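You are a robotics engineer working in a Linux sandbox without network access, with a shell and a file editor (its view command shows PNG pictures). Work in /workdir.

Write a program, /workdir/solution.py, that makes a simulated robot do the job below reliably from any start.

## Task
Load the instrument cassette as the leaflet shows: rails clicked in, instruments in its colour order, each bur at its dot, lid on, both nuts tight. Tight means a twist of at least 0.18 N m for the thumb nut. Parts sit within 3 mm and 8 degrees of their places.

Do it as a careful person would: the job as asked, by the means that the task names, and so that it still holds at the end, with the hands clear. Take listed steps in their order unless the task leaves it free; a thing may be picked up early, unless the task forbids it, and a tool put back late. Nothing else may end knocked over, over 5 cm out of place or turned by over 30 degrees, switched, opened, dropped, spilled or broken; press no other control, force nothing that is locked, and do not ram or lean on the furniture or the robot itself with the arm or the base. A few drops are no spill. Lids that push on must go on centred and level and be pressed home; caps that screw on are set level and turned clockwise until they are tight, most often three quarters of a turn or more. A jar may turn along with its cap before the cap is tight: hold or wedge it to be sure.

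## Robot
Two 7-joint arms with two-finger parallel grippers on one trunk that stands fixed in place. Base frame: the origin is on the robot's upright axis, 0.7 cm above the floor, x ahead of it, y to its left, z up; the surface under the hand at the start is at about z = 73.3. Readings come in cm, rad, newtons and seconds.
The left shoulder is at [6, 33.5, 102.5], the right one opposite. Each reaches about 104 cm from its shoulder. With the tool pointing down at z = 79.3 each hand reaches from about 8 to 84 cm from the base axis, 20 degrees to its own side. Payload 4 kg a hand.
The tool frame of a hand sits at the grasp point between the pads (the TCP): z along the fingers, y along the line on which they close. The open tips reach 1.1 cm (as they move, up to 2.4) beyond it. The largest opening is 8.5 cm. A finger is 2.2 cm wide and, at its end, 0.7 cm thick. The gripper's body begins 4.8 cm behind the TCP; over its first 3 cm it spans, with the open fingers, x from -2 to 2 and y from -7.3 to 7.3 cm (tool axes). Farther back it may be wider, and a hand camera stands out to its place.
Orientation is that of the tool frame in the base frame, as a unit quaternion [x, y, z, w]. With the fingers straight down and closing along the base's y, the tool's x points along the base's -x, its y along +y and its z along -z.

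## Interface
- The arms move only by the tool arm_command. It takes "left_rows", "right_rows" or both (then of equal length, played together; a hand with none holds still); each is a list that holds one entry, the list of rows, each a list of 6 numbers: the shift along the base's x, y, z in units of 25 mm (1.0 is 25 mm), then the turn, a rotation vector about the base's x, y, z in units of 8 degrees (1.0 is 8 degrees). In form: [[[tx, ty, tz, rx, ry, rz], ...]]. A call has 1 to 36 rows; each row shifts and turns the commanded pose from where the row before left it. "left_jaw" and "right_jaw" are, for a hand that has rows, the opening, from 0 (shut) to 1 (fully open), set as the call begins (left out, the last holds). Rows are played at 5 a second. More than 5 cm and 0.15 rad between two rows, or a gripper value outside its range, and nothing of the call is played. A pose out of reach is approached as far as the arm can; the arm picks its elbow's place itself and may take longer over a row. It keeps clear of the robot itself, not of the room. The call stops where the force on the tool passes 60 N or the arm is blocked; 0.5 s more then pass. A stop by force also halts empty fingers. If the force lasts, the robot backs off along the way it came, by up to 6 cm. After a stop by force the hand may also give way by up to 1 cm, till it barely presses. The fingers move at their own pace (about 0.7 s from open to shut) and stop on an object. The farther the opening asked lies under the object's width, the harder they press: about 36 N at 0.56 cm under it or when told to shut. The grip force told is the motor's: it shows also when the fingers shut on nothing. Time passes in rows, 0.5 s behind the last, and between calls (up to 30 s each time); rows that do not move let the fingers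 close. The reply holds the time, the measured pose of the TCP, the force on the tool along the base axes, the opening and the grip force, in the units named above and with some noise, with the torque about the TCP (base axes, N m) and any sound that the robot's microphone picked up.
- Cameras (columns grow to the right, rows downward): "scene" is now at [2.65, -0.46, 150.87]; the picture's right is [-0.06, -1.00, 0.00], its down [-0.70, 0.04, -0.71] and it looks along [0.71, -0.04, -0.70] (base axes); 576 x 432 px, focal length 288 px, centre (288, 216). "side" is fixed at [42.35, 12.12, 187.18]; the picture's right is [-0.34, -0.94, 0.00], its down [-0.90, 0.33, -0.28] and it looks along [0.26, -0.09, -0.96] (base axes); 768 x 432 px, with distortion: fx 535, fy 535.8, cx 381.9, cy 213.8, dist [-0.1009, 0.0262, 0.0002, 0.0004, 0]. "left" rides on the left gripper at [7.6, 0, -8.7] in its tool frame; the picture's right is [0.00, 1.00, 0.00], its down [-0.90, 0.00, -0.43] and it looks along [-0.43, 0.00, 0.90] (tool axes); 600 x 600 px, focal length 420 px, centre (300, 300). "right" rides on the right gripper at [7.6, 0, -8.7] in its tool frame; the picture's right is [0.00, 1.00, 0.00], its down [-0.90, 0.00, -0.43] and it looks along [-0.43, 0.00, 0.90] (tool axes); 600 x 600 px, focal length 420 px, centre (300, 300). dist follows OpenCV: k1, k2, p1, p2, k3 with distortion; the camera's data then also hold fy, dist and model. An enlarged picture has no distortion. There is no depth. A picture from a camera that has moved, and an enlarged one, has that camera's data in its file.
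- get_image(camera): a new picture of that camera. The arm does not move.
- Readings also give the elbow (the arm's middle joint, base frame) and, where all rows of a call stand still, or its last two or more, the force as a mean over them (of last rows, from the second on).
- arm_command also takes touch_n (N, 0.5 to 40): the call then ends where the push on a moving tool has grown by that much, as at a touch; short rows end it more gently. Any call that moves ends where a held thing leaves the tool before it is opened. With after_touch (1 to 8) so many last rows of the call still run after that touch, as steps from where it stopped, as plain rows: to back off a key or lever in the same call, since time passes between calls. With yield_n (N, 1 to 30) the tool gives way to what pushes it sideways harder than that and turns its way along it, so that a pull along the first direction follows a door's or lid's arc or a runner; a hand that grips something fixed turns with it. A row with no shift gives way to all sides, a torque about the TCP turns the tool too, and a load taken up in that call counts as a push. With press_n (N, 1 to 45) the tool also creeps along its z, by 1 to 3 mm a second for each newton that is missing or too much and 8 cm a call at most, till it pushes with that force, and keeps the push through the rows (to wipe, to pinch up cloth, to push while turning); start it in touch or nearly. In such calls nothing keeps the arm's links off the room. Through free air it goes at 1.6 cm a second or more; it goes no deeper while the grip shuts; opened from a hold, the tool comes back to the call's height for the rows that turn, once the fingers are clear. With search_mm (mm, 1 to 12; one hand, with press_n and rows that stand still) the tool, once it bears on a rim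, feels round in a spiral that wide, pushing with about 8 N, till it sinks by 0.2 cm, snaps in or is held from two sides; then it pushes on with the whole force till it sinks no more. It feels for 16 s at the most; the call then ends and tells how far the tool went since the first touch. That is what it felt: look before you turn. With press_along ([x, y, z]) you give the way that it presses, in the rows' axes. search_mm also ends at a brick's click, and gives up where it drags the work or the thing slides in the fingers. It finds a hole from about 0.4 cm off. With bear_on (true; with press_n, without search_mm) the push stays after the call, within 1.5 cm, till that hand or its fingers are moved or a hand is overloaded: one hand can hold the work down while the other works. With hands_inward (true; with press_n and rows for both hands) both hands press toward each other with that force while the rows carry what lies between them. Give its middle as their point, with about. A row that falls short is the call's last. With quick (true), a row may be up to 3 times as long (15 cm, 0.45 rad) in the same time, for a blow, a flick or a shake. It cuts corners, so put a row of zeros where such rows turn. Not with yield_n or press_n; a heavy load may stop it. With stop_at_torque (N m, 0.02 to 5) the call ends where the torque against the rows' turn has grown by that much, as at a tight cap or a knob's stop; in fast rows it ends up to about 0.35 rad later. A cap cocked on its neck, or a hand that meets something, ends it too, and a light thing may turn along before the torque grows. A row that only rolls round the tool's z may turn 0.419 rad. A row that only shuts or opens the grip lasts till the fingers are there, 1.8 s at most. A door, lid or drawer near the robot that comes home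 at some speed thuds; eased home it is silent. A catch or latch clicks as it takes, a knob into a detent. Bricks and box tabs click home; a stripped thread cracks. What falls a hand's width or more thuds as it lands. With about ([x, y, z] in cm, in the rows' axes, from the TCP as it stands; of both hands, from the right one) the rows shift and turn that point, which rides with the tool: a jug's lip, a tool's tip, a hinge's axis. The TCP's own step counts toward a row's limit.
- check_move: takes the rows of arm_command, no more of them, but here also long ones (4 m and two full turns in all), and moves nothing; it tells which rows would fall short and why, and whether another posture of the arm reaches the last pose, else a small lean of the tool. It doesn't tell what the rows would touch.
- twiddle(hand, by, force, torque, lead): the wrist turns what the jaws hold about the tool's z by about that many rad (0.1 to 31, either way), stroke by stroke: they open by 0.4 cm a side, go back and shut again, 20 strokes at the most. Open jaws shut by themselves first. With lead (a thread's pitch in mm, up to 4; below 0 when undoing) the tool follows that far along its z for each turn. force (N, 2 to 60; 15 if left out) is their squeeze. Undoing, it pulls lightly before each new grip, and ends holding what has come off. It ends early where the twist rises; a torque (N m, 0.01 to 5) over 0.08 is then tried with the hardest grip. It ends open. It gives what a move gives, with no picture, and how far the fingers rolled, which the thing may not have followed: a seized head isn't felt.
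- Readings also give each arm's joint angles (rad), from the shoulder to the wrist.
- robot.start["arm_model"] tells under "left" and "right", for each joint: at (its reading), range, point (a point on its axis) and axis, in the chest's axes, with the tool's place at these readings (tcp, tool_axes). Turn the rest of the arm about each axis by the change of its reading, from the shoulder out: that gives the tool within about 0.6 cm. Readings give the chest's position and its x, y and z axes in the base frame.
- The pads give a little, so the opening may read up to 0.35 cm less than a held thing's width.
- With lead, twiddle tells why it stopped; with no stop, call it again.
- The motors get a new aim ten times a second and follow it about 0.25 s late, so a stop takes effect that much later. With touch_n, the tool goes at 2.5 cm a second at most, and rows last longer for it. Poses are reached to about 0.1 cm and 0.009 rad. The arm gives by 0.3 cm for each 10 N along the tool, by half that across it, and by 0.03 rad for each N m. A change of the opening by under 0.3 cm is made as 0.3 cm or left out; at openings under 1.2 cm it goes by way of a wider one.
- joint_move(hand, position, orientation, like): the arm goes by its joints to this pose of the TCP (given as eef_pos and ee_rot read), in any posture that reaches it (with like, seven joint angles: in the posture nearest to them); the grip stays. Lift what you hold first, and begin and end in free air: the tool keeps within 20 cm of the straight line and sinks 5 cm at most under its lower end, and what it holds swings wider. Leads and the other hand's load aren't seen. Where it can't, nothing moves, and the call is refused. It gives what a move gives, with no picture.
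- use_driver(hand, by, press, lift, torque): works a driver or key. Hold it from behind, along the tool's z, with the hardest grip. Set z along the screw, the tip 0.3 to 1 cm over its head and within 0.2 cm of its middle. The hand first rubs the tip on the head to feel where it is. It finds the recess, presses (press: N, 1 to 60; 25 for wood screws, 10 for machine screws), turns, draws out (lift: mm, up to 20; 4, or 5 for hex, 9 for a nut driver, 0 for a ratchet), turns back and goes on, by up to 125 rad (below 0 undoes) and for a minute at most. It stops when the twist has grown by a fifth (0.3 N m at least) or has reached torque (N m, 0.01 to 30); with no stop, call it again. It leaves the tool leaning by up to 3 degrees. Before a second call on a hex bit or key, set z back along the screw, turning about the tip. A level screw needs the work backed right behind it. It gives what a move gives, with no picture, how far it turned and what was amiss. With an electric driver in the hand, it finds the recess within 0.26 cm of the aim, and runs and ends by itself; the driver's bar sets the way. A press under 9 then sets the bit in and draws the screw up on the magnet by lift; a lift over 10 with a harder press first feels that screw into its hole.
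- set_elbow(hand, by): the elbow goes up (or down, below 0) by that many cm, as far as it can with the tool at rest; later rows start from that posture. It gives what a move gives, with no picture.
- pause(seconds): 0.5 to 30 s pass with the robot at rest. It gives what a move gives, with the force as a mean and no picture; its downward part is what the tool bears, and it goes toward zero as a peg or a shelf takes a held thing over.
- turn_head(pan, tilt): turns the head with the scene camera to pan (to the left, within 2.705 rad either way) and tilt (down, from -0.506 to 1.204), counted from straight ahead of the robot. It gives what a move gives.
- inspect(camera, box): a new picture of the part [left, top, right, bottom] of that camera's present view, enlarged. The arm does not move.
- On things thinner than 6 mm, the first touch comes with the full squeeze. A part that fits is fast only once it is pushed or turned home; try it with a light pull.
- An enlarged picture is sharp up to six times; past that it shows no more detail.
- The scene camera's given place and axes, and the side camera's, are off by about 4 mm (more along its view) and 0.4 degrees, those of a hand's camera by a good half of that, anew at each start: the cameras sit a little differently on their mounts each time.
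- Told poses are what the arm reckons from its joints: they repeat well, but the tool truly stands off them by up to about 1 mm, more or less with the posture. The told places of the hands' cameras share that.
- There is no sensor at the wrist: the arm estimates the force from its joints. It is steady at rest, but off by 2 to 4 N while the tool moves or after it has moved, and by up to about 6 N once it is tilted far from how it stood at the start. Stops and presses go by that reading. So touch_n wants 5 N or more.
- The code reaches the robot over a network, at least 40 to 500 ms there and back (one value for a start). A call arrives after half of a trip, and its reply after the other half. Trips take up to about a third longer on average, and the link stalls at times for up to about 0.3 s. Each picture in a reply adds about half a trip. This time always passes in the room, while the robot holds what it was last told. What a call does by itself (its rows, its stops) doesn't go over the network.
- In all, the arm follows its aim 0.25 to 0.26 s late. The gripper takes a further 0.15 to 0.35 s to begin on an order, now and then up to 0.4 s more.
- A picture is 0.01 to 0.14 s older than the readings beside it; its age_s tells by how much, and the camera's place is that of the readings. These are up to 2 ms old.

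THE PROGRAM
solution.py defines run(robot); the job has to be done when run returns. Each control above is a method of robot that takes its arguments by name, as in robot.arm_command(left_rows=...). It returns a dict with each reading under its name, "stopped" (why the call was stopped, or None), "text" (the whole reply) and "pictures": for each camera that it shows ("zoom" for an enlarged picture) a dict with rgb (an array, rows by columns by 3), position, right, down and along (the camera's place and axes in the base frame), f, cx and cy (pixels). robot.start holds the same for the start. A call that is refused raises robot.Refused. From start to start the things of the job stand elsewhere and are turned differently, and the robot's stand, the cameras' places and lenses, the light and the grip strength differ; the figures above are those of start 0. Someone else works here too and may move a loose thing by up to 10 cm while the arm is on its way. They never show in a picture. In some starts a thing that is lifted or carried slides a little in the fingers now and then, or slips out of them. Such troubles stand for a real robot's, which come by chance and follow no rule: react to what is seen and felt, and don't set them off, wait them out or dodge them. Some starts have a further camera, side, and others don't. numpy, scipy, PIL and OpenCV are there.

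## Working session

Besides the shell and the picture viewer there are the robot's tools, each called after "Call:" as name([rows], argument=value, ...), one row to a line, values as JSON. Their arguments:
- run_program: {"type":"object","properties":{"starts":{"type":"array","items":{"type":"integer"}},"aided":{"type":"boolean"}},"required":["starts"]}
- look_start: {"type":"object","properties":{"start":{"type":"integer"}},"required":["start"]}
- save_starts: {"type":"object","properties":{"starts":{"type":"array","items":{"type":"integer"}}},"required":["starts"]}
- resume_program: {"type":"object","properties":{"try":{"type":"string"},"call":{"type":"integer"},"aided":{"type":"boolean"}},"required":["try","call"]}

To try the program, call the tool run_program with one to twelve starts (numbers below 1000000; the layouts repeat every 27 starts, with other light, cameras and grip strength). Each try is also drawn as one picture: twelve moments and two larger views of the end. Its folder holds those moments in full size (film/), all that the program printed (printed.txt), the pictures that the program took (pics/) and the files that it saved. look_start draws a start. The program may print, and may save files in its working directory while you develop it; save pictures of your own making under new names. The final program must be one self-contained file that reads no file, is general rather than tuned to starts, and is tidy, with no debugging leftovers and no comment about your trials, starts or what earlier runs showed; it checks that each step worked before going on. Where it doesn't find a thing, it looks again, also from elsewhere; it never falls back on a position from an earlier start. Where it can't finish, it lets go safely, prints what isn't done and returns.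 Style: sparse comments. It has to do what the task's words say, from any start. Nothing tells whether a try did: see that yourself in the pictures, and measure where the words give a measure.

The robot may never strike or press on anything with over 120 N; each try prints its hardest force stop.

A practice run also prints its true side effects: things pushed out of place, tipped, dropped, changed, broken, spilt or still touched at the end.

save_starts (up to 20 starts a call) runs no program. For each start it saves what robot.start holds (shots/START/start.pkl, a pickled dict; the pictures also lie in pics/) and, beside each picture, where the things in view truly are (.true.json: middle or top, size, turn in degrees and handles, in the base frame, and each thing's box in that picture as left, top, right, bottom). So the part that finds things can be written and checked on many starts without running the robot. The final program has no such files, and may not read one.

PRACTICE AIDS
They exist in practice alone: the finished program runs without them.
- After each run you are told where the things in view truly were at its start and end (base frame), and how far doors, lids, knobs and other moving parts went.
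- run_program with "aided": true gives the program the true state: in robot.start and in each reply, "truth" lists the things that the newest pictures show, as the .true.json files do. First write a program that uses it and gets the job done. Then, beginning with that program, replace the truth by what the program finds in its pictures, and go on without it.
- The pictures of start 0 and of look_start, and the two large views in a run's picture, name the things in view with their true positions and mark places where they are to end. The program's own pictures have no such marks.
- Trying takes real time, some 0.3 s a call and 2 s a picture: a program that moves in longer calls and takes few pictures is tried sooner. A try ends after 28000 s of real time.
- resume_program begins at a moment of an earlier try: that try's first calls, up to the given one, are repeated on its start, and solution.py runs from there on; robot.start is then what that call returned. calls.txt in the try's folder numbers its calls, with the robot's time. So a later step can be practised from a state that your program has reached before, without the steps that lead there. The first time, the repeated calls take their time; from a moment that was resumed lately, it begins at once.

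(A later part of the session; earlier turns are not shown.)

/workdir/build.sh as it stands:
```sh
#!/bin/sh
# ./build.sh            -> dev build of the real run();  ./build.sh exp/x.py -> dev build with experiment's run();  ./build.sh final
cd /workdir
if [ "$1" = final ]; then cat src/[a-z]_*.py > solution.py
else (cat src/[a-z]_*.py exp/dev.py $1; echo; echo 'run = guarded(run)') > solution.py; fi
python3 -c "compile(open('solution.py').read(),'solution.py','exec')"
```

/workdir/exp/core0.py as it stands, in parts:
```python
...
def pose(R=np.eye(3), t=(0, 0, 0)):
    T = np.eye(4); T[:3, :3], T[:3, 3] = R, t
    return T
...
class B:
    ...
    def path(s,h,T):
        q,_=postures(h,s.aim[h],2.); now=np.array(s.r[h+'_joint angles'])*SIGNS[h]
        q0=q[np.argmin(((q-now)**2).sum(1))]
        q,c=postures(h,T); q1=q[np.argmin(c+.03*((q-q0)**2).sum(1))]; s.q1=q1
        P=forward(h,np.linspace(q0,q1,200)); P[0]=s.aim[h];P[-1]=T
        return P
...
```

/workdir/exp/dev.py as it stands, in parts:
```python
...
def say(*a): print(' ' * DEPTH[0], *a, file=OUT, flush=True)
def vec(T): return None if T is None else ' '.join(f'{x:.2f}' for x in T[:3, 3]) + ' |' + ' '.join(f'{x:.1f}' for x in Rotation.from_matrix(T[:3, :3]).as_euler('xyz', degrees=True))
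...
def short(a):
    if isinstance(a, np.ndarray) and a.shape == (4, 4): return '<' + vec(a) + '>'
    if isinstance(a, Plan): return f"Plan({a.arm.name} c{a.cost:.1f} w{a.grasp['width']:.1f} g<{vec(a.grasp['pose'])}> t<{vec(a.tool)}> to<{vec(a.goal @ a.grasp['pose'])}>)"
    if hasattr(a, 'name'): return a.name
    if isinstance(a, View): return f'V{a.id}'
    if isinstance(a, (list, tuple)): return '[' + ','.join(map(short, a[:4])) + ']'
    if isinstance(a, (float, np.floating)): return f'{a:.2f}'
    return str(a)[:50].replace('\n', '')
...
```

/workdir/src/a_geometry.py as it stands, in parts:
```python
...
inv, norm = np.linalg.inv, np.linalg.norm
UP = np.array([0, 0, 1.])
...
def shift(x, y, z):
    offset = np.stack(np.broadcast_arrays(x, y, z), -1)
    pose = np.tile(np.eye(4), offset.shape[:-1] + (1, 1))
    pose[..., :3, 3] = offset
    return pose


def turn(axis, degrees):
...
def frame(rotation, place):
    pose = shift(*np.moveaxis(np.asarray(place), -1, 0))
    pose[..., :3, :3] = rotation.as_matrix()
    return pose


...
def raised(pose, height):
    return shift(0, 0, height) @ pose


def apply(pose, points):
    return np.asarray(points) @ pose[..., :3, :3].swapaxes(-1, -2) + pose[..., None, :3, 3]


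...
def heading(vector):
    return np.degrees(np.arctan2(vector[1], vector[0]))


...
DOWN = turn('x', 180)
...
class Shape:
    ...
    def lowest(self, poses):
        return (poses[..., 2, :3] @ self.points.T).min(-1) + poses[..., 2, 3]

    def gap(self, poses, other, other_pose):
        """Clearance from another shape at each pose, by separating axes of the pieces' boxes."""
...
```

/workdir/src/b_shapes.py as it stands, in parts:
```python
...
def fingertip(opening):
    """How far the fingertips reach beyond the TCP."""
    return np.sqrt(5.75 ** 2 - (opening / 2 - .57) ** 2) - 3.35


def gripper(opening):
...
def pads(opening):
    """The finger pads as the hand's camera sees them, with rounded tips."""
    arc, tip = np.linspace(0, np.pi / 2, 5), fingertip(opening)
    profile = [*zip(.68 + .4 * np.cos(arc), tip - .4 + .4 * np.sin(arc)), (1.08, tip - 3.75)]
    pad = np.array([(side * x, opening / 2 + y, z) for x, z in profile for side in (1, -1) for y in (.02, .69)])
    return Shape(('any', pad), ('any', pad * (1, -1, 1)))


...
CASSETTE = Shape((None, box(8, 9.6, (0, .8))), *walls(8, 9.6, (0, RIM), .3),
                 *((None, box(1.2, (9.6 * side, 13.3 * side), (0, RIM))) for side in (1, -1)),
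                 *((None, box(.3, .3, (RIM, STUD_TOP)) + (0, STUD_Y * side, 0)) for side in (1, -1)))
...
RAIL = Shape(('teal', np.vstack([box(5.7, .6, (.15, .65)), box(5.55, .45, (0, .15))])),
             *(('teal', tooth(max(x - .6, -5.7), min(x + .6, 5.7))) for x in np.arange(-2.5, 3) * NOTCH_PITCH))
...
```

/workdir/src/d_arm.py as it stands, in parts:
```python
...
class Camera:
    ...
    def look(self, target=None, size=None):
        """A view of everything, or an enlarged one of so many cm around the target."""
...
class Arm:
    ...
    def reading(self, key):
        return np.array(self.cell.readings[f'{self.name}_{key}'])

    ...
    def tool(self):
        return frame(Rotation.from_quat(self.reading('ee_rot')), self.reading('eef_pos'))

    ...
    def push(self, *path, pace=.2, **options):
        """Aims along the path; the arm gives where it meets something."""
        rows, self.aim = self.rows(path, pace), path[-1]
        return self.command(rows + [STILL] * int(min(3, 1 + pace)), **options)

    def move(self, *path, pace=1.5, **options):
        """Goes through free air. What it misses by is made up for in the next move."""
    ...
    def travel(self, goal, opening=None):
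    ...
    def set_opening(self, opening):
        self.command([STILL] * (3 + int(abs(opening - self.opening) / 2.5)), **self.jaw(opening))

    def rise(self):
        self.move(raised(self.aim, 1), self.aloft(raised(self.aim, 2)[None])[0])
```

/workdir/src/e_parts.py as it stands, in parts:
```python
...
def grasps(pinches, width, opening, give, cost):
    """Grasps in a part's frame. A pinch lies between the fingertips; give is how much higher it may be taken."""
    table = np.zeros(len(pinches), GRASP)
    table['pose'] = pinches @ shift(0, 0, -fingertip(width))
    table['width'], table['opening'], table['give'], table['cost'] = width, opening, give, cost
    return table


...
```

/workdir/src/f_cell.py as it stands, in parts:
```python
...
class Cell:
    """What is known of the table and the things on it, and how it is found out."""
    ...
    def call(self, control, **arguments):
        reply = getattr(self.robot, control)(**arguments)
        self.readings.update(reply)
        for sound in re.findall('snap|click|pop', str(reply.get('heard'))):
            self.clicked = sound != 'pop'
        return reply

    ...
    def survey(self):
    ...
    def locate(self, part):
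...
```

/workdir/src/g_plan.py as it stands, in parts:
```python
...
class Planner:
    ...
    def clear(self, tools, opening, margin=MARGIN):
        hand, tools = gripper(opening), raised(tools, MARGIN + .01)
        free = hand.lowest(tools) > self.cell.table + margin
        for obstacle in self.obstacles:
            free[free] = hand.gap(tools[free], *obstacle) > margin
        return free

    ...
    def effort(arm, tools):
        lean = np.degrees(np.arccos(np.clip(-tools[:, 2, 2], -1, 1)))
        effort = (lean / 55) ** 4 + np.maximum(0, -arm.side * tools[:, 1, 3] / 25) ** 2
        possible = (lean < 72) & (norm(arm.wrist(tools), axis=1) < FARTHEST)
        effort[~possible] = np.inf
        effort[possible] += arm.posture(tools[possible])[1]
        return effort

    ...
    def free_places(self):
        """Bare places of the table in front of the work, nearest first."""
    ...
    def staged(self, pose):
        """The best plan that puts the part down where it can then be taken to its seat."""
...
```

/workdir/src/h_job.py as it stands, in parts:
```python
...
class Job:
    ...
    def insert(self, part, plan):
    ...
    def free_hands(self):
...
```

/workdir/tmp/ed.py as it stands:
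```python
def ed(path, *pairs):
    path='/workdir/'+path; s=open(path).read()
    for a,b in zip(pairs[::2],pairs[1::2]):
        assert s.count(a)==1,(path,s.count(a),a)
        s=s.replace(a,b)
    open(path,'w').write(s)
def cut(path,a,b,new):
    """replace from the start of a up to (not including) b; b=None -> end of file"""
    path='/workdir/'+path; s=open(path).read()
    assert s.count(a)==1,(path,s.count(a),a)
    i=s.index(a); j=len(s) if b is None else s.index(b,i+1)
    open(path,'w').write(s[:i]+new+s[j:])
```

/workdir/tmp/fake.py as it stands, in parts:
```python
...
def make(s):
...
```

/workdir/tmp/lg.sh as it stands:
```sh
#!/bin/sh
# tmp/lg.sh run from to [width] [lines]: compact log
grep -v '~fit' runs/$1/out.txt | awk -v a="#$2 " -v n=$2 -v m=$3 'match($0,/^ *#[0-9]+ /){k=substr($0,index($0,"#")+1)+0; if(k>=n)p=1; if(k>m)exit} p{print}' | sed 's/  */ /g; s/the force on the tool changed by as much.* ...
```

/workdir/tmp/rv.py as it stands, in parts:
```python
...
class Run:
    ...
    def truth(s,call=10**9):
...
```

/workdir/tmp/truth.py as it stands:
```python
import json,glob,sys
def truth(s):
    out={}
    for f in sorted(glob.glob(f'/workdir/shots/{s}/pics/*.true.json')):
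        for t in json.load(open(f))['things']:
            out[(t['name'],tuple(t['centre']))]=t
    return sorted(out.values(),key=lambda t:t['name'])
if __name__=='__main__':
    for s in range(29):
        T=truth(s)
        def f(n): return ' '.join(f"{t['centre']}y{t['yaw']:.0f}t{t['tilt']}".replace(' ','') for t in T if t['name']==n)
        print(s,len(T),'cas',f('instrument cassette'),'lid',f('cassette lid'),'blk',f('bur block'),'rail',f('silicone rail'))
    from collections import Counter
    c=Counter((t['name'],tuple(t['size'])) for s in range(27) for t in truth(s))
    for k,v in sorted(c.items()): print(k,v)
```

View /workdir/tmp/m.png

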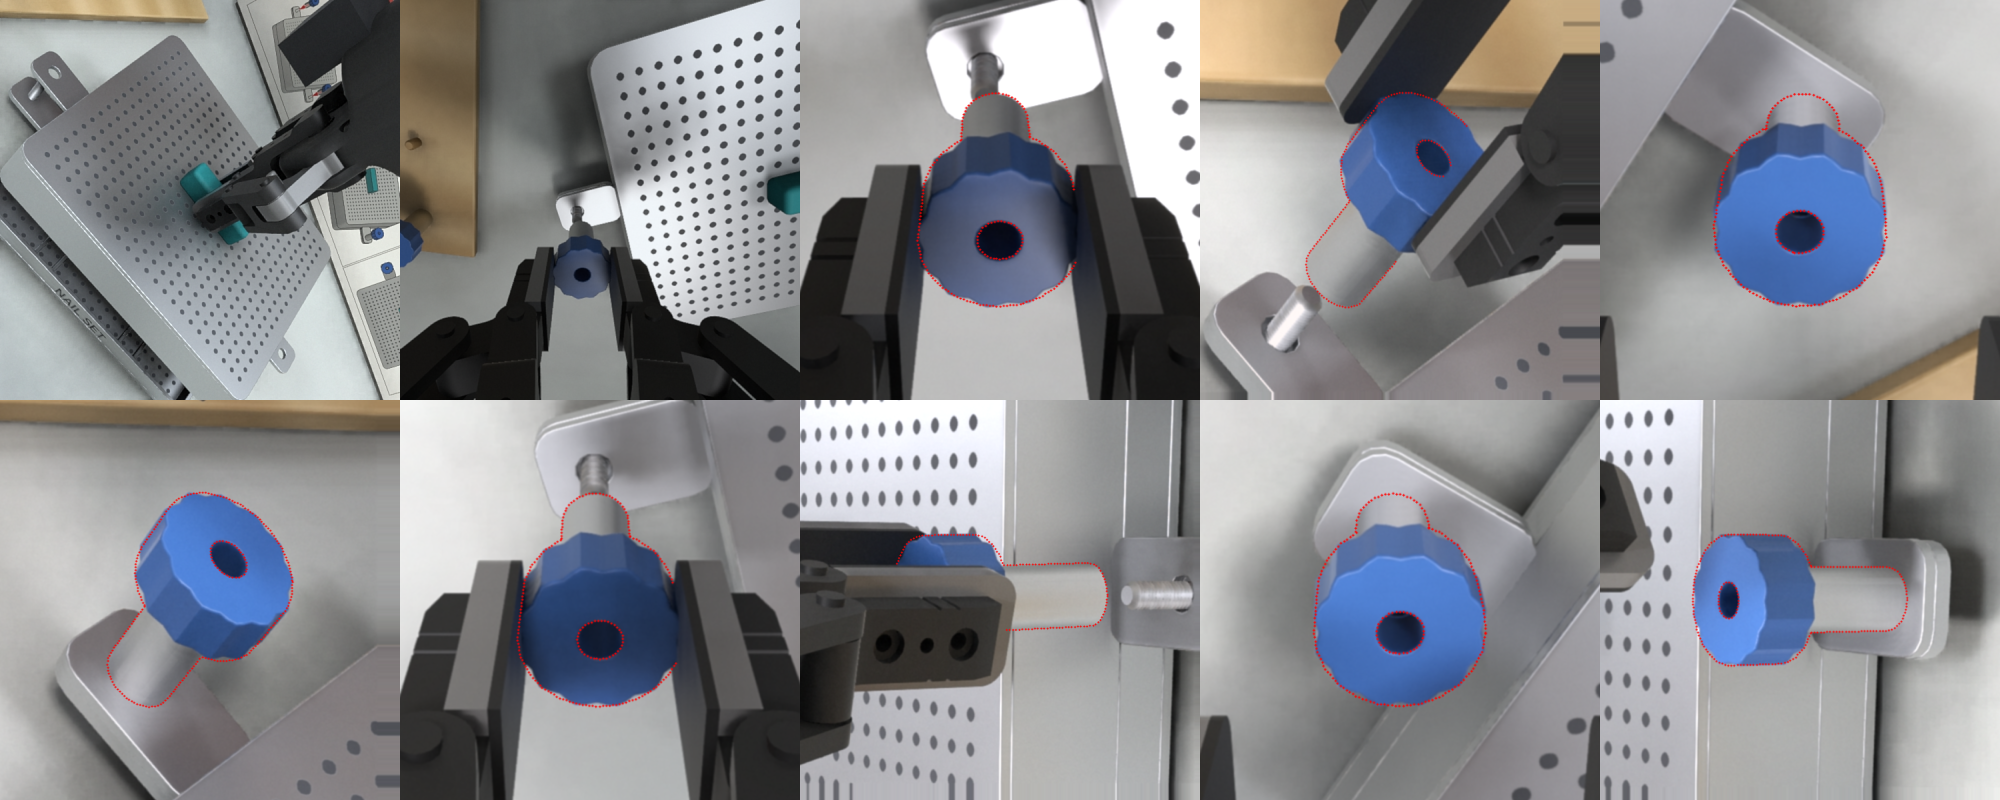

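```bash
cd /workdir && cat > exp/tq.py <<'EOF'

def run(robot):
    c = Cell(robot); a = c.arms[0]
    T = a.tool; T0 = shift(*T[:3, 3]) @ turn('z', heading(T[:3, 0])) @ DOWN
    def tr():
        r = c.call('get_image', camera='right')
        return [(t['name'][:7], t['yaw'], t['centre']) for t in r['truth'] if t['name'] in ('thumb nut', 'instrument cassette') and t['centre'][1] < 30]
    say('T', tr())
    a.push(turn('z', 0) @ T0 @ turn('z', -20), pace=.5)
    for k in range(5):
        a.push(a.aim @ turn('z', 4), pace=.1); say('T free', a.reading('ft_torque'), round(heading(a.tool[:3, 0]), 1))
    a.set_opening(0); say('T shut', a.reading('ft_torque'), a.opening, tr())
    for k in range(14):
        a.push(a.aim @ turn('z', 3), pace=.1); say('T', a.reading('ft_torque'), round(heading(a.tool[:3, 0]), 1), a.opening, tr() if k % 2 else '')
    a.set_opening(3.6); say('T open', a.reading('ft_torque'), tr())
    a.set_opening(0)
    for k in range(12):
        a.push(a.aim @ turn('z', -8), pace=.2); say('T back', a.reading('ft_torque'), round(heading(a.tool[:3, 0]), 1), a.opening, tr() if k % 4 == 3 else '')
    for k in range(24):
        a.push(a.aim @ turn('z', 4), pace=.1); say('T', a.reading('ft_torque'), round(heading(a.tool[:3, 0]), 1), a.opening, tr() if k % 4 == 3 else '')
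EOF
./build.sh exp/tq.py
```

```text
(no output)
```

Call:
resume_program(try="012_start6", call=62, aided=true)

```text
start 6: the program ran to its end; ended at 377 s after 78 calls; force stops 0; side effects: cs nut1 is still touched; picture: runs/013_start6/film.png
truly, at the start (base frame, cm): instrument cassette middle [56.8, 16.4, 74.8], turned -62.0 degrees; tapered bur middle [69.8, -10.4, 74.3], turned -153.0 degrees; diamond bur middle [82.3, -28.7, 73.5], turned 1.0 degrees; ceramic bur middle [70.3, -23.4, 74.2], turned 168.0 degrees; coarse sanding bur middle [69.5, -14.6, 74.5], turned -7.0 degrees; fine sanding bur middle [75.0, -5.5, 73.9], turned 89.0 degrees; polishing bur middle [72.9, -19.5, 75.6], turned -87.0 degrees; bur block middle [59.0, -28.5, 74.6], turned 3.0 degrees; blunt probe middle [58.4, -14.7, 75.0], turned -87.0 degrees; small curette middle [66.4, -14.3, 75.0], turned -87.0 degrees; groove file middle [50.4, -15.1, 75.0], turned -87.0 degrees; edge lifter middle [62.4, -14.5, 75.0], turned -87.0 degrees; packing spatula middle [54.4, -14.9, 75.0], turned -87.0 degrees; cassette lid middle [62.9, 48.0, 76.4], turned -85.0 degrees; silicone rail middle [41.7, 55.0, 74.2], turned 147.0 degrees; silicone rail middle [51.5, 50.6, 74.7], turned 5.0 degrees
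truly, at the end (base frame, cm): instrument cassette middle [56.7, 16.5, 74.8], turned -62.0 degrees; tapered bur middle [69.8, -10.4, 74.3], turned -153.0 degrees; ceramic bur middle [70.3, -23.4, 74.2], turned 168.0 degrees; coarse sanding bur middle [69.5, -14.6, 74.5], turned -7.0 degrees; fine sanding bur middle [75.0, -5.5, 73.9], turned 89.0 degrees; polishing bur middle [72.9, -19.5, 75.6], turned -87.0 degrees; bur block middle [59.0, -28.5, 74.6], turned 3.0 degrees; blunt probe middle [58.4, -14.7, 75.0], turned -87.0 degrees; small curette middle [66.4, -14.3, 75.0], turned -87.0 degrees; groove file middle [50.4, -15.1, 75.0], turned -87.0 degrees; edge lifter middle [62.4, -14.5, 75.0], turned -87.0 degrees; packing spatula middle [54.4, -14.9, 75.0], turned -87.0 degrees; cassette lid middle [56.7, 16.5, 77.4], turned -62.0 degrees; silicone rail middle [41.7, 55.0, 74.2], turned 147.0 degrees; silicone rail middle [51.5, 50.6, 74.7], turned 5.0 degrees; thumb nut middle [47.8, 36.8, 75.8], turned -175.0 degrees
```

```bash
cd /workdir && d=$(ls -d runs/* | tail -1); echo $d; grep '^ T\|heard' $d/out.txt | sed 's/  */ /g' | cut -c1-170
```

```text
runs/013_start6
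 T [('instrum', -62.0, [56.7, 16.4, 74.8])]
 T free [0.1 0.29 0.02] -102.6
 T free [ 0.01 0.22 -0.02] -106.7
 T free [0.04 0.35 0.11] -110.5
 T free [-0.09 0.21 -0.02] -114.5
 T free [-0.2 0.19 0.07] -118.6
 T shut [-0.1 0.42 -0.02] 2.48 [('instrum', -62.0, [56.7, 16.4, 74.8])]
 T [-0.2 0.01 0.3 ] -121.3 2.48 
 T [-0.06 0.54 0.41] -124.1 2.48 [('instrum', -62.0, [56.7, 16.4, 74.8])]
 T [-0.24 0.1 0.36] -127.1 2.48 
 T [-0.2 0.07 0.32] -130.2 2.48 [('instrum', -62.0, [56.7, 16.4, 74.8])]
 T [-0.11 0. 0.36] -132.9 2.51 
 T [-0.12 0.05 0.44] -135.8 2.51 [('instrum', -62.0, [56.7, 16.4, 74.8])]
 T [-0.32 -0.02 0.37] -139.0 2.51 
 T [ 0.1 -0.06 0.4 ] -141.9 2.51 [('instrum', -62.0, [56.7, 16.4, 74.8])]
 T [-0.23 0. 0.14] -145.2 2.57 
 T [-0.19 -0.04 0.33] -148.2 2.57 [('instrum', -62.0, [56.7, 16.4, 74.8])]
 T [-0.15 -0.12 0.11] -151.5 2.57 
 T [-0.13 -0.01 0.06] -154.2 2.51 [('instrum', -62.0, [56.7, 16.4, 74.8])]
 T [-0.06 0.15 0.16] -157.6 2.51 
 T [0.1 0.19 0.22] -160.5 2.48 [('instrum', -62.0, [56.7, 16.5, 74.8])]
 T open [-0.01 0.15 0.01] [('instrum', -62.0, [56.7, 16.5, 74.8])]
 T back [-0.27 -0.15 -0.3 ] -153.2 2.48 
 T back [-0.04 0.13 -0.17] -145.1 2.48 
 T back [-0.08 0.6 -0.01] -137.1 2.48 
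 T back [ 0.05 0.34 -0.07] -128.8 2.48 [('instrum', -62.0, [56.7, 16.5, 74.8])]
 T back [-0.23 0.18 0.01] -120.7 2.48 
 T back [-0.16 0.12 -0.06] -112.4 2.48 
 T back [-0.2 -0.17 0.16] -104.7 2.48 
 T back [-0.23 0.24 0.05] -96.7 2.48 [('instrum', -62.0, [56.7, 16.5, 74.8])]
 T back [-0.19 0.09 0.1 ] -88.5 2.48 
 T back [-0.03 0. 0.12] -80.7 2.48 
 T back [0.06 0.18 0.09] -72.8 2.48 
 T back [-0.09 0.28 0.1 ] -64.7 2.48 [('instrum', -62.0, [56.7, 16.5, 74.8])]
 T [-0.02 0.51 0.14] -68.5 2.48 
 T [0.08 0.32 0.09] -72.4 2.48 
 T [0.09 0.32 0.09] -76.5 2.48 
 T [0.09 0.09 0.14] -80.6 2.48 [('instrum', -62.0, [56.7, 16.5, 74.8])]
 T [0.02 0.18 0.11] -84.8 2.48 
 T [-0.02 0.18 0.07] -88.5 2.48 
 T [ 0.11 0.28 -0.03] -92.3 2.48 
 T [ 0.19 0.38 -0.08] -96.5 2.48 [('instrum', -62.0, [56.7, 16.5, 74.8])]
 T [-0.13 0.28 0.12] -100.7 2.48 
 T [0. 0.33 0.08] -104.4 2.48 
 T [0.1 0.33 0.12] -108.7 2.48 
 T [0.08 0.28 0.13] -112.4 2.48 [('instrum', -62.0, [56.7, 16.5, 74.8])]
 T [0.11 0.38 0.1 ] -116.5 2.48 
 T [0.11 0.32 0.04] -120.5 2.48 
 T [0.14 0.45 0.05] -124.5 2.48 
 T [ 0.02 -0.03 0.16] -128.6 2.48 [('instrum', -62.0, [56.7, 16.5, 74.8])]
 T [ 0.03 -0.04 0.06] -132.5 2.48 
 T [0.12 0.02 0.36] -136.2 2.48 
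 T [0.31 0.22 0.34] -140.2 2.48 
 T [0.09 0.09 0.2 ] -144.3 2.48 [('instrum', -62.0, [56.7, 16.5, 74.8])]
 T [-0.28 0.09 0.33] -148.0 2.48 
 T [0.09 0.21 0.44] -152.1 2.48 
 T [-0.11 0.25 0.36] -156.1 2.48 
 T [0.1 0.16 0.44] -159.8 2.48 [('instrum', -62.0, [56.7, 16.5, 74.8])]
```

```bash
cd /workdir && sed -n '795,870p' runs/011_start7/out.txt | sed 's/  */ /g' | grep -v 'fit.*,0\.[0-5]' | grep -v '> \(offset\|best\|free\)\|< offset\|< exam' | cut -c1-190 | head -40;  sed -n '650,672p' runs/011_start9/out.txt | sed 's/  */ /g' | grep -v 'fit.*,0\.[0-5]' | cut -c1-190
```

```text
 #351 571s r rows=6 [ 77.2 -30.75 86.87] F [ 0.4 -0.4 0.6] w 8.51 0.0 
 ~fit325 gold [V138,V139] [<80.69 -43.11 75.18 |1.5 89.8 163.5>,0.88]
 ~fit326 gold [V138,V139] [<75.52 -41.42 75.19 |-2.1 90.0 -20.4>,0.64]
 !! Setback there is no way to grip the gold bur
 !! Setback there is no way to grip the gold bur
 #353 574s l rows=11 jaw=1.00 [62.71 1.67 94.55] F [ 0.8 -1.9 0.5] w 8.51 0.0 
 grid328 V140 <64.02 6.75 74.60 |-0.1 -0.1 -11.7> d<-0.04 -0.16 -0.17 |-0.1 -0.1 0.4>
 > load gold bur
 > examine gold bur
 #355 577s r rows=6 jaw=1.00 [ 74.34 -39.86 86.92] F [0.5 1.5 0.1] w 8.51 0.0 
 ~fit329 gold [V141] [<80.74 -43.10 74.87 |1.5 88.4 163.5>,0.94]
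 ~fit330 gold [V141] [<75.55 -41.39 74.97 |-2.1 89.2 -20.4>,0.65]
 #357 579s r rows=6 [ 77.75 -29.39 86.95] F [1. 0.7 1.7] w 8.51 0.0 
 ~fit332 gold [V141,V142] [<80.69 -43.09 75.17 |1.6 89.3 163.4>,0.87]
 !! Setback there is no way to grip the gold bur
 !! Setback there is no way to grip the gold bur
 #359 581s l rows=4 jaw=1.00 [62.61 1.54 94.34] F [ 0. -3.9 2.1] w 8.51 0.1 
 grid335 V143 <64.04 6.74 74.61 |-0.1 -0.1 -11.7> d<0.03 -0.01 0.02 |-0.1 -0.1 0.0>
 > load gold bur
 > examine gold bur
 #361 584s r rows=6 jaw=1.00 [ 75.18 -38.72 86.95] F [0.1 0.3 1.3] w 8.51 0.1 
 ~fit336 gold [V144] [<80.72 -43.09 74.98 |1.5 89.7 163.5>,0.89]
 #363 586s r rows=6 [ 71.82 -49.26 87. ] F [0.1 0.1 1.4] w 8.51 0.0 
 ~fit339 gold [V144,V145] [<80.74 -43.10 75.28 |-178.5 89.8 -16.5>,0.85]
 ~fit340 gold [V144,V145] [<75.57 -41.43 75.27 |177.6 89.3 159.9>,0.60]
 < best Plan(right c9.4 w3.5 g<-2.17 0.47 1.77 |90.0 0.0 75.0> t<78.90 -43.00 77.44 |-179.8 15.0 -107.9> to<50.40 -13.34 77.54 |180.0 0.0 135.0>) 0.6s
 > take gold bur
 #365 590s r rows=13 jaw=0.53 [ 78.96 -42.95 79.92] F [-0.9 -0.5 1.9] w 4.51 0.1 
 ~fit342 gold [V146] [<80.70 -43.20 75.28 |-180.0 89.8 -18.2>,0.93]
 #367 592s r rows=5 jaw=0.53 [ 78.87 -43.14 78.89] F [-0.1 -1.2 0.8] w 4.51 0.1 
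 #368 594s r rows=7 touch_n=8 [ 78.87 -43.12 77.43] F [-0.7 0.4 2.2] w 4.51 0.1 
 #369 596s r rows=4 jaw=0.00 [ 78.81 -43.18 77.9 ] F [-2.9 -0.1 7.8] w 0.0 30.7 
 !! Setback the fingers did not close on the gold bur
 !! Setback the fingers did not close on the gold bur
 #370 599s r rows=3 jaw=0.05 [ 78.83 -43.2 77.94] F [-0.3 -0.9 3.7] w 0.44 0.1 
 #371 601s r rows=8 [ 78.44 -43. 85.39] F [ 0.6 -0.2 0.6] w 0.44 0.0 
 #372 603s l rows=4 jaw=1.00 [62.62 1.56 94.35] F [ 0.8 -1.1 -2. ] w 8.51 0.0 
 grid343 V147 <64.04 6.74 74.61 |-0.1 -0.1 -11.7> d<-0.00 -0.00 -0.01 |-0.1 -0.1 -0.0>
 > load gold bur
 > examine gold bur
 #290 458s r rows=6 [ 59.6 -48.87 86.4 ] F [-0.3 1.7 1.2] w 8.49 0.0 
 ~fit259 gold [V124,V125] [<74.00 -51.70 75.07 |0.2 89.6 89.8>,0.91]
 ~fit260 gold [V124,V125] [<74.00 -46.19 75.23 |179.9 87.1 90.1>,0.62]
 < examine True 5.5s
 > offset gold bur
 < offset [50.41,0.48,89.64] 0.0s
 > best
 < best Plan(right c3.5 w1.0 g<-2.29 0.00 3.11 |180.0 -62.0 0.0> t<74.02 -48.61 77.37 |180.0 27.6 89.6> to<57.56 -2.67 78.18 |180.0 -62.0 27.4>) 0.0s
 > post_watcher right gold bur
 #292 464s l rows=23 jaw=1.00 [ 65.4 13.88 100.72] F [ 0.2 0.3 -1. ] w 8.53 0.0 
 > take gold bur
 #293 469s r rows=22 jaw=0.41 [ 74.01 -48.55 79.82] F [-0.8 1.9 2. ] w 3.53 0.0 
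 ~fit263 gold [V126] [<74.00 -51.65 75.04 |-0.0 89.6 89.7>,0.98]
 #295 471s r rows=5 jaw=0.16 [ 74.08 -48.63 78.86] F [-0.3 1. 1.1] w 1.43 0.1 
 #296 473s r rows=7 touch_n=8 [ 74.1 -48.58 78.34] F [0.2 1.3 1.6] w 1.43 0.6 stopped in row 6 (right hand): the force on the tool changed by as much as was asked; the commanded pose now lie
 !! Setback the fingers met something on the way to the gold bur
 !! Setback the fingers met something on the way to the gold bur
 > free_hands
 #297 475s r rows=3 jaw=0.22 [ 74.01 -48.59 78.31] F [0.5 1.7 1.1] w 1.83 0.0 
```

```bash
cd /workdir && grep -h -A8 '> take .* bur' runs/011_*/out.txt | grep 'jaw=0.00' | sed 's/.*w //' | tr '\n' ';'; cat > tmp/a6.py <<'EOF'
exec(open('/workdir/tmp/rv.py').read())
E=[]
for d in sorted(glob.glob('/workdir/runs/0*')):
    n=os.path.basename(d)
    if not '009'<=n[:3]<='012': continue
    R=Run(n); t=R.truth(20)['instrument cassette'][0]; true=np.r_[t['centre'][:2],t['foot_top_z'][0]]
    k=[i for i,f in enumerate(R.F) if 'shape' in f and f['spread']==(.25,.25,.3,0,0,0)]
    for i in k:
        f=R.F[i]; G=R.F[i-1]['out']; tool=f['pose']; seen=f['out'][0]
        tip=apply(tool,[UP])[0]; level=frame(Rotation.from_rotvec(np.cross(G[:3,2],UP)),tip)@shift(*-tip)
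        G2=level@tool@inv(seen)@G
        E.append(np.r_[(inv(tool)@seen)[:3,3],tool[:3,:3].T@(G2[:3,3]-true),G2[2,3]-true[2],G[2,3]-true[2]])
E=np.array(E); print(); print(E.mean(0),E.std(0),len(E))
EOF
python3 tmp/a6.py
```

```text
0.99 37.4 ;1.29 37.9 ;0.99 38.1 ;0.96 40.8 ;0.0 30.7 ;1.29 40.1 ;1.29 41.2 ;1.07 40.8 ;1.07 40.9 ;1.05 28.9 ;1.27 28.5 ;0.99 28.9 ;0.99 28.2 ;
[ 0.03  0.03  0.05  0.02  0.01 -0.13  0.13  0.09] [0.15 0.13 0.28 0.16 0.09 0.08 0.07 0.28] 26
```

```bash
cd /workdir && python3 - <<'EOF'
import sys; sys.path.insert(0,'tmp')
from ed import *
ed('src/b_shapes.py','np.linspace(0, np.pi / 2, 5), fingertip(opening)','np.linspace(0, np.pi / 2, 5), fingertip(opening) + .12')
EOF
cat > exp/drag.py <<'EOF'

def run(robot):
    job = Job(robot); c = job.cell; c.survey(); a = c.arms[1]
    y = c.cassette.pose[1, 3]
    names = ['grey'] if y > 9 else ['gold', 'brown'] if y > 5 else ['pink', 'grey', 'white']
    for p in c.burs:
        if p.colour not in names: continue
        try:
            c.locate(p)
            for axial, lateral, yaw in ((2, 0, 0), (0, 1.2, 0), (-2, 0, 0), (1, 0, 30)):
                P = p.pose; B = inv(c.boards[1].pose)
                head = apply(P, [(0, 0, 2.55)])[0] + UP * p.shape.halves[0, 0]
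                F = shift(*head) @ turn('z', heading(P[:3, 2]))
                if (B @ F)[0, 1] > 0: lateral = -lateral
                tools = F @ turn('z', np.array([0, 180]) + (90 if lateral else 0)) @ DOWN @ shift(0, 0, -fingertip(0))
                tool = tools[Planner.effort(a, tools).argmin()]
                M = F @ shift(axial, lateral, 0) @ turn('z', yaw) @ inv(F)
                a.travel(raised(tool, 1), 0)
                a.push(raised(tool, -.35), pace=.2)
                say('T at', a.tool[2, 3] - tool[2, 3], a.reading('contact_force'))
                a.push(M @ a.aim, pace=.2)
                say('T end', (inv(M @ tool) @ a.tool)[:3, 3], a.reading('contact_force'))
                a.camera.look(head, 8)
                a.move(raised(a.aim, 1), pace=.2); a.rise()
                c.locate(p)
                say('T', p.name, (axial, lateral, yaw), 'head in board', apply(B, [head])[0], 'dir', round(heading((B @ P)[:3, 2])), 'moved', apply(inv(F) @ p.pose, [(0, 0, 2.55)])[0], round(heading((inv(F) @ p.pose)[:3, 2])))
        except Setback as e:
            say('T fail', e); job.free_hands()
EOF
./build.sh exp/drag.py
```

```text
(no output)
```

Call:
run_program(starts=[1,9], aided=true)

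```text
start 1: the program ran to its end; ended at 120 s after 63 calls; force stops 0; side effects: none; picture: runs/014_start1/film.png
truly, at the start (base frame, cm): instrument cassette middle [61.2, 10.3, 75.1], turned -78.0 degrees; tapered bur middle [72.5, -17.9, 74.6], turned -166.0 degrees; diamond bur middle [73.7, -35.1, 75.8], turned -92.0 degrees; ceramic bur middle [77.8, -27.8, 73.6], turned 33.0 degrees; coarse sanding bur middle [74.2, -22.5, 75.9], turned -92.0 degrees; fine sanding bur middle [74.5, -14.1, 75.8], turned -92.0 degrees; polishing bur middle [74.0, -26.7, 75.9], turned -92.0 degrees; bur block middle [62.3, -38.6, 74.7], turned 148.0 degrees; blunt probe middle [60.0, -20.6, 75.3], turned -92.0 degrees; small curette middle [68.0, -20.8, 75.3], turned -92.0 degrees; groove file middle [52.0, -20.3, 75.3], turned -92.0 degrees; edge lifter middle [64.0, -20.7, 75.3], turned -92.0 degrees; packing spatula middle [56.0, -20.4, 75.3], turned -92.0 degrees; cassette lid middle [70.8, 40.4, 76.6], turned -93.0 degrees; silicone rail middle [55.0, 44.6, 75.0], turned -3.0 degrees; silicone rail middle [59.8, 44.4, 75.0], turned -3.0 degrees
truly, at the end (base frame, cm): instrument cassette middle [61.2, 10.3, 75.1], turned -78.0 degrees; tapered bur middle [72.1, -17.8, 74.6], turned -159.0 degrees; diamond bur middle [73.7, -35.1, 75.8], turned -92.0 degrees; ceramic bur middle [77.8, -27.8, 73.6], turned 33.0 degrees; coarse sanding bur middle [74.2, -22.5, 75.9], turned -92.0 degrees; fine sanding bur middle [74.5, -14.1, 75.8], turned -92.0 degrees; polishing bur middle [74.0, -26.7, 75.9], turned -92.0 degrees; bur block middle [62.3, -38.6, 74.7], turned 148.0 degrees; blunt probe middle [60.0, -20.6, 75.3], turned -92.0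 degrees; small curette middle [68.0, -20.8, 75.3], turned -92.0 degrees; groove file middle [52.0, -20.3, 75.3], turned -92.0 degrees; edge lifter middle [64.0, -20.7, 75.3], turned -92.0 degrees; packing spatula middle [56.0, -20.4, 75.3], turned -92.0 degrees; cassette lid middle [70.8, 40.4, 76.6], turned -93.0 degrees; silicone rail middle [55.0, 44.6, 75.0], turned -3.0 degrees; silicone rail middle [59.8, 44.4, 75.0], turned -3.0 degrees

start 9: the program ran to its end; ended at 290 s after 165 calls; force stops 0; side effects: none; picture: runs/014_start9/film.png
truly, at the start (base frame, cm): instrument cassette middle [53.7, -4.6, 75.5], turned -92.0 degrees; tapered bur middle [69.1, -28.3, 75.0], turned 24.0 degrees; diamond bur middle [74.0, -50.0, 75.0], turned 180.0 degrees; ceramic bur middle [66.0, -44.5, 74.9], turned 42.0 degrees; coarse sanding bur middle [72.2, -34.2, 76.3], turned -92.0 degrees; fine sanding bur middle [69.8, -24.6, 75.1], turned -35.0 degrees; polishing bur middle [67.4, -33.8, 75.0], turned 17.0 degrees; bur block middle [57.5, -46.2, 75.3], turned -2.0 degrees; blunt probe middle [58.0, -32.4, 75.7], turned -92.0 degrees; small curette middle [66.0, -32.6, 75.7], turned -92.0 degrees; groove file middle [50.0, -32.2, 75.7], turned -92.0 degrees; edge lifter middle [62.0, -32.5, 75.7], turned -92.0 degrees; packing spatula middle [54.0, -32.3, 75.7], turned -92.0 degrees; cassette lid middle [67.1, 25.3, 77.1], turned -94.0 degrees; silicone rail middle [48.6, 34.9, 75.0], turned -146.0 degrees; silicone rail middle [56.2, 29.5, 75.4], turned -4.0 degrees
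truly, at the end (base frame, cm): instrument cassette middle [53.7, -4.6, 75.5], turned -92.0 degrees; tapered bur middle [68.5, -29.1, 75.0], turned 13.0 degrees; diamond bur middle [74.0, -50.0, 75.0], turned 180.0 degrees; ceramic bur middle [65.3, -45.4, 74.9], turned 106.0 degrees; coarse sanding bur middle [72.2, -34.2, 76.3], turned -92.0 degrees; fine sanding bur middle [68.9, -23.7, 75.1], turned 171.0 degrees; polishing bur middle [67.4, -33.8, 75.0], turned 17.0 degrees; bur block middle [57.5, -46.2, 75.3], turned -2.0 degrees; blunt probe middle [58.0, -32.4, 75.7], turned -92.0 degrees; small curette middle [66.0, -32.7, 75.7], turned -92.0 degrees; groove file middle [50.0, -32.2, 75.7], turned -92.0 degrees; edge lifter middle [62.0, -32.5, 75.7], turned -92.0 degrees; packing spatula middle [54.0, -32.3, 75.7], turned -92.0 degrees; cassette lid middle [67.1, 25.3, 77.1], turned -94.0 degrees; silicone rail middle [48.6, 34.9, 75.0], turned -146.0 degrees; silicone rail middle [56.2, 29.5, 75.4], turned -4.0 degrees
```

```bash
cd /workdir && grep -h '^ T\|heard\|Trace' runs/014_*/out.txt | sed 's/  */ /g' | cut -c1-170
```

```text
 T at 0.053544226941141915 [-1.4 0.3 6.9]
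 T end [-0.01 0.01 0.35] [0.8 0.4 0.3]
 T grey bur (2, 0, 0) head in board [9.11 7.34 1.72] dir 107 moved [-0.33 0.34 -0.52] 0
 T at 0.29306295010414374 [-3.7 -1.3 9.6]
 T end [ 0.23 0.06 -0.09] [ 2. -1.2 5.4]
 T grey bur (0, 1.2, 0) head in board [8.88 6.92 1.7 ] dir 107 moved [ 0.18 0.37 -0.5 ] -17
 T at 0.081818030214734 [-0.2 -1.1 6.2]
 T end [-0. -0.01 0.31] [ 0.3 -0.5 2.5]
 T grey bur (-2, 0, 0) head in board [8.47 6.99 1.7 ] dir 89 moved [-0.04 0. -0.51] -1
 T at 0.09289760162189964 [ 0.7 -0.3 6. ]
 T end [-0.3 0.11 -0.09] [ 2.9 -3.9 6.3]
 T grey bur (1, 0, 30) head in board [8.47 6.95 1.69] dir 88 moved [ 0.56 -0.14 -0.44] 22
 T at 0.023121502755344636 [0.3 1.9 5.5]
 T end [-0.19 -0.07 -0.03] [-1.5 2.6 5.3]
 T grey bur (2, 0, 0) head in board [8.32 7.27 1.65] dir -65 moved [ 0.26 -0.05 -0.5 ] 3
 T at 0.06777606013585569 [1. 0.6 6.7]
 T end [ 0.26 0.07 -0.06] [0.9 2.1 6.5]
 T grey bur (0, -1.2, 0) head in board [8.38 7.02 1.65] dir -62 moved [ 0.01 -0.58 -0.4 ] -4
 T at -0.0663093000676156 [-0.2 1.6 4.5]
 T end [ 0.14 -0.1 0.09] [ 1.1 -0.2 5.9]
 T grey bur (-2, 0, 0) head in board [7.87 6.73 1.75] dir -65 moved [-0.25 -0.05 -0.59] 0
 T at 0.016171576924477904 [-0.5 1.3 5.6]
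 T end [-0.04 -0.25 -0.01] [-1. 3.2 6.7]
 T grey bur (1, 0, 30) head in board [7.72 6.94 1.66] dir -65 moved [ 0.49 -0.06 -0.43] 6
 T at -0.02347583283444976 [1. 0.8 5.5]
 T end [ 0.01 -0.15 -0.03] [-0.9 2. 8.1]
 T white bur (2, 0, 0) head in board [ 5.98 -8.89 1.72] dir -48 moved [ 0.08 0.03 -0.52] -1
 T at 0.03246936969399883 [0.1 2.1 7.5]
 T end [ 0.09 0.15 -0.01] [-0.3 2.4 7.6]
 T white bur (0, -1.2, 0) head in board [ 6.06 -8.94 1.72] dir -49 moved [-0.05 -0.59 -0.54] -4
 T at 0.007989031287962689 [-0.3 1.2 5.6]
 T end [-0.02 0.04 0.36] [0.8 0.9 0.6]
 T white bur (-2, 0, 0) head in board [ 5.58 -9.29 1.71] dir -53 moved [-0.1 0.01 -0.62] 2
 T at 0.09559701733566328 [0.3 1.4 6.7]
 T end [ 0.02 -0.1 -0.11] [-1.5 2.1 8.8]
 T white bur (1, 0, 30) head in board [ 5.53 -9.2 1.61] dir -50 moved [ 0.2 -0.24 -0.46] 30
 T at -0.015153085157237456 [-0.8 -0.3 5.9]
 T end [ 0.12 0.1 -0.05] [0.4 2.2 6.5]
 T pink bur (2, 0, 0) head in board [ 8.28 11.01 1.84] dir -123 moved [ 0.16 0.01 -0.51] 1
 T at -0.06309239972914327 [-1.5 0.5 5.4]
 T end [ 0.15 -0.04 0.09] [ 0.4 -0.2 5.8]
 T pink bur (0, -1.2, 0) head in board [ 8.2 10.88 1.88] dir -123 moved [-0. -0.7 -0.65] 0
 T at 0.016462331186716028 [-1.4 0.7 7.1]
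 T end [-0.04 0.11 -0.05] [-2.4 -1.9 6.4]
 T pink bur (-2, 0, 0) head in board [ 7.62 11.25 1.78] dir -123 moved [-1.03 -0.08 -0.52] 1
 T at 0.014728525333921993 [-0.9 0.3 6.6]
 T end [ 0.14 0.09 -0. ] [0.6 3.4 4.8]
 T pink bur (1, 0, 30) head in board [ 8.12 12.16 1.81] dir -122 moved [ 0.58 -0.11 -0.54] 24
```

```bash
cd /workdir && cat > tmp/f2.py <<'EOF'
__name__='x'
exec(open('/workdir/tmp/fake.py').read())
for s,k in((3,1),(11,0),(16,0),(20,0)):
    c=make(s); p=c.rails[k]
    if k: c.rails[0].pose=c.cassette.pose@c.rails[0].seat
    pl=Planner(c,p); print(s,vec(c.cassette.pose),[vec(x)[:12] for x in pl.free_places()])
    g=p.grasps[p.grasps['width']>3]
    for a in c.arms:
        tools=np.concatenate([G@g['pose'] for G in c.cassette.pose@p.seat@p.symmetries])[:12]
        print(a.name,pl.effort(a,tools),pl.clear(tools,3.85).astype(int))
    print(short(pl.staged(p.pose)))
EOF
python3 tmp/f2.py
```

```text
3 57.20 -2.70 74.80 |0.0 0.0 -11.0 ['39.10 17.30 ', '39.10 7.30 7', '39.10 27.30 ', '39.10 -2.70 ', '39.10 -12.70', '39.10 -22.70', '39.10 -32.70']
left [1.02 1.02 0.59 0.59 0.57 0.57 0.6  0.6   inf  inf 0.59 0.59] [0 0 0 0 0 0 0 0 0 0 0 0]
right [0.79 0.79  inf  inf 0.81 0.83  inf  inf 0.75 0.75  inf  inf] [0 0 0 0 0 0 0 0 0 0 0 0]
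Plan(left c54.0 w1.8 g<-0.00 1.94 0.90 |90.0 0.0 0.0> t<56.30 33.70 78.14 |180.0 0.0 84.0> to<39.10 17.30 77.39 |180.0 0.0 0.0>)
11 59.40 6.50 73.20 |0.0 0.0 19.0 ['43.70 36.50 ', '43.70 26.50 ', '40.70 16.50 ', '40.70 6.50 7', '43.70 -3.50 ', '43.70 -13.50', '43.70 -23.50']
left [ inf  inf 0.86 0.78  inf  inf 0.9  0.74  inf  inf 0.81 0.81] [0 0 0 0 0 0 0 0 0 0 0 0]
right [0.56 0.56  inf  inf 0.57 0.57 0.89 0.89 0.56 0.56  inf  inf] [0 0 0 0 0 0 0 0 0 0 0 0]
Plan(left c54.1 w1.8 g<0.00 2.04 0.90 |90.0 0.0 0.0> t<50.80 44.90 76.34 |180.0 0.0 -90.0> to<43.70 36.50 75.89 |180.0 0.0 0.0>)
16 57.30 7.10 74.90 |0.0 0.0 -2.0 ['40.20 37.10 ', '40.20 27.10 ', '40.20 17.10 ', '40.20 7.10 7', '40.20 -2.90 ', '40.20 -12.90', '40.20 -22.90']
left [2.52 2.52 0.65 0.65 1.1  1.1  0.66 0.66  inf  inf 0.63 0.63] [0 0 0 0 0 0 0 0 0 0 0 0]
right [0.7  0.7   inf  inf 0.73 0.73  inf  inf 0.68 0.68  inf  inf] [0 0 0 0 0 0 0 0 0 0 0 0]
Plan(left c54.0 w1.8 g<-0.00 1.94 0.90 |90.0 0.0 0.0> t<46.40 49.00 77.94 |-180.0 0.0 -92.0> to<40.20 37.10 77.49 |180.0 0.0 0.0>)
20 57.10 6.30 74.30 |0.0 0.0 0.0 ['39.52 36.30 ', '39.52 26.30 ', '39.52 16.30 ', '39.52 6.30 7', '39.52 -3.70 ', '39.52 -13.70', '39.52 -23.70']
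left [ inf  inf 0.67 0.67 2.38 2.38 0.69 0.69  inf  inf 0.65 0.65] [0 0 0 0 0 0 0 0 0 0 0 0]
right [0.69 0.69  inf  inf 0.71 0.71  inf  inf 0.66 0.66  inf  inf] [0 0 0 0 0 0 0 0 0 0 0 0]
Plan(left c54.0 w1.8 g<-0.00 1.94 0.90 |90.0 0.0 0.0> t<45.00 50.70 77.24 |-180.0 0.0 -95.0> to<39.52 16.30 76.89 |180.0 0.0 0.0>)
```

```bash
cd /workdir && cat > tmp/f2.py <<'EOF'
__name__='x'
exec(open('/workdir/tmp/fake.py').read())
c=make(16); p=c.rails[0]; pl=Planner(c,p)
g=p.grasps[p.grasps['width']>3]
tools=c.cassette.pose@p.seat@g['pose']
h=gripper(3.85)
print(h.lowest(tools)-c.table, h.gap(tools,CASSETTE,c.cassette.pose))
for r in p.rests[1:]:
    P=raised(r,-RAIL.lowest(r)); print(gripper(3.78).lowest(P@g['pose']))
EOF
python3 tmp/f2.py; grep -h -A1 '> best' runs/011_start[79]/out.txt | grep 'w3.5' | cut -c1-170;  tmp/lg.sh 011_start9 28 50 150 | grep '#'
```

```text
[0.71 0.71 0.71 0.71 0.71 0.71 0.71 0.71 0.71 0.71 0.71 0.71] [-0.09 -0.09 -0.09 -0.09 -0.09 -0.09 -0.09 -0.09 -0.09 -0.09 -0.57 -0.09]
[-30.32 -30.32   0.17   0.17 -30.32 -30.32   0.17   0.17 -30.32 -30.32   0.17   0.17]
[  0.17   0.17 -30.32 -30.32   0.17   0.17 -30.32 -30.32   0.17   0.17 -30.32 -30.32]
   < best Plan(left c5.1 w3.5 g<0.00 -2.04 2.57 |-180.0 45.0 -90.0> t<46.46 28.37 77.22 |-179.5 -42.1 -90.3> to<48.48 26.87 77.40 |180.0 45.0 0.0>) 0.4s
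   < best Plan(left c7.7 w3.5 g<-2.25 1.93 2.57 |180.0 45.0 90.0> t<56.65 47.07 77.13 |180.0 -45.8 161.6> to<48.37 39.10 77.39 |180.0 45.0 -0.0>) 0.2s
   < best Plan(left c6.4 w3.5 g<-0.00 1.93 2.57 |180.0 45.0 90.0> t<57.37 49.26 77.17 |-179.7 -44.0 161.4> to<48.37 36.79 77.39 |180.0 45.0 -0.0>) 0.2s
   < best Plan(left c4.0 w3.5 g<0.00 1.93 2.57 |180.0 45.0 90.0> t<47.61 35.64 77.20 |180.0 -43.4 131.7> to<48.37 36.85 77.39 |180.0 45.0 0.0>) 0.2s
   < best Plan(right c9.4 w3.5 g<-2.17 0.47 1.77 |90.0 0.0 75.0> t<78.90 -43.00 77.44 |-179.8 15.0 -107.9> to<50.40 -13.34 77.54 |180.0 0.0 135.0>) 0.6s
   < best Plan(left c4.1 w3.5 g<0.00 1.93 2.57 |180.0 -45.0 -90.0> t<49.29 33.38 77.14 |-170.1 41.6 -49.0> to<40.09 16.72 76.48 |-180.0 -45.0 -135.0>) 0.6s
 #28 59s l rows=5 jaw=0.26 [56.25 29.39 79.19] F [-1.1 -1. 0.2] w 2.17 0.1
 #29 61s l rows=7 touch_n=8 [56.19 29.4 77.54] F [ 0.3 -0.7 1.4] w 2.17 0.1
 #30 63s l rows=3 jaw=0.00 [56.2 29.4 77.56] F [ 0.3 -0.8 1.4] w 1.15 28.0
 #31 65s l rows=6 [56.31 29.42 79.12] F [ 0.3 -1.2 -0.6] w 1.15 28.6
 #33 70s l rows=20 [51.72 -8.41 78.79] F [ 0.5 -0.7 -1.8] w 1.21 29.4 rel -0.05 0.07 1.43 |0.1 0.1 -0.1
 #38 73s l rows=3 [51.81 -8.56 78.3 ] F [ 0.7 -0.9 0.4] w 1.21 28.6 rel 0.05 -0.00 1.03 |-0.3 -0.2 0.4
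 #39 74s l rows=3 [51.72 -8.58 77.94] F [ 0.4 -0.8 0. ] w 1.21 29.1 rel -0.04 0.00 0.67 |0.3 -0.2 -0.2
 #40 76s l rows=8 [51.8 -8.54 77.4 ] F [-0.3 0.6 3. ] w 1.21 28.8 rel 0.01 0.02 0.13 |-0.2 0.2 -0.1
 #41 77s l rows=2 [51.81 -8.56 77.39] F [-1.1 1. 5. ] w 1.21 28.4 rel 0.03 0.00 0.12 |-0.2 0.2 0.0
 #42 81s l rows=19 touch_n=40 [51.81 -8.52 77.02] F [-1.5 0.6 2.2] w 1.21 28.7 rel 0.02 0.05 -0.25 |0.1 0.2 -0.1 heard: snap STOP 13 (left hand): TOUC
 #43 82s l rows=3 jaw=0.19 [51.73 -8.54 77. ] F [-0.3 0. 0. ] w 1.64 0.4
 #44 84s l rows=6 [51.8 -8.6 78.97] F [-0.9 0. -1.4] w 1.64 0.0
 #45 86s l rows=6 [51.78 -8.57 84.28] F [-0.6 1.4 -1.3] w 1.64 0.0
 #50 91s l rows=13 jaw=1.00 [45.59 30.29 86.47] F [-0.3 0.6 -0.3] w 8.53 0.0
```

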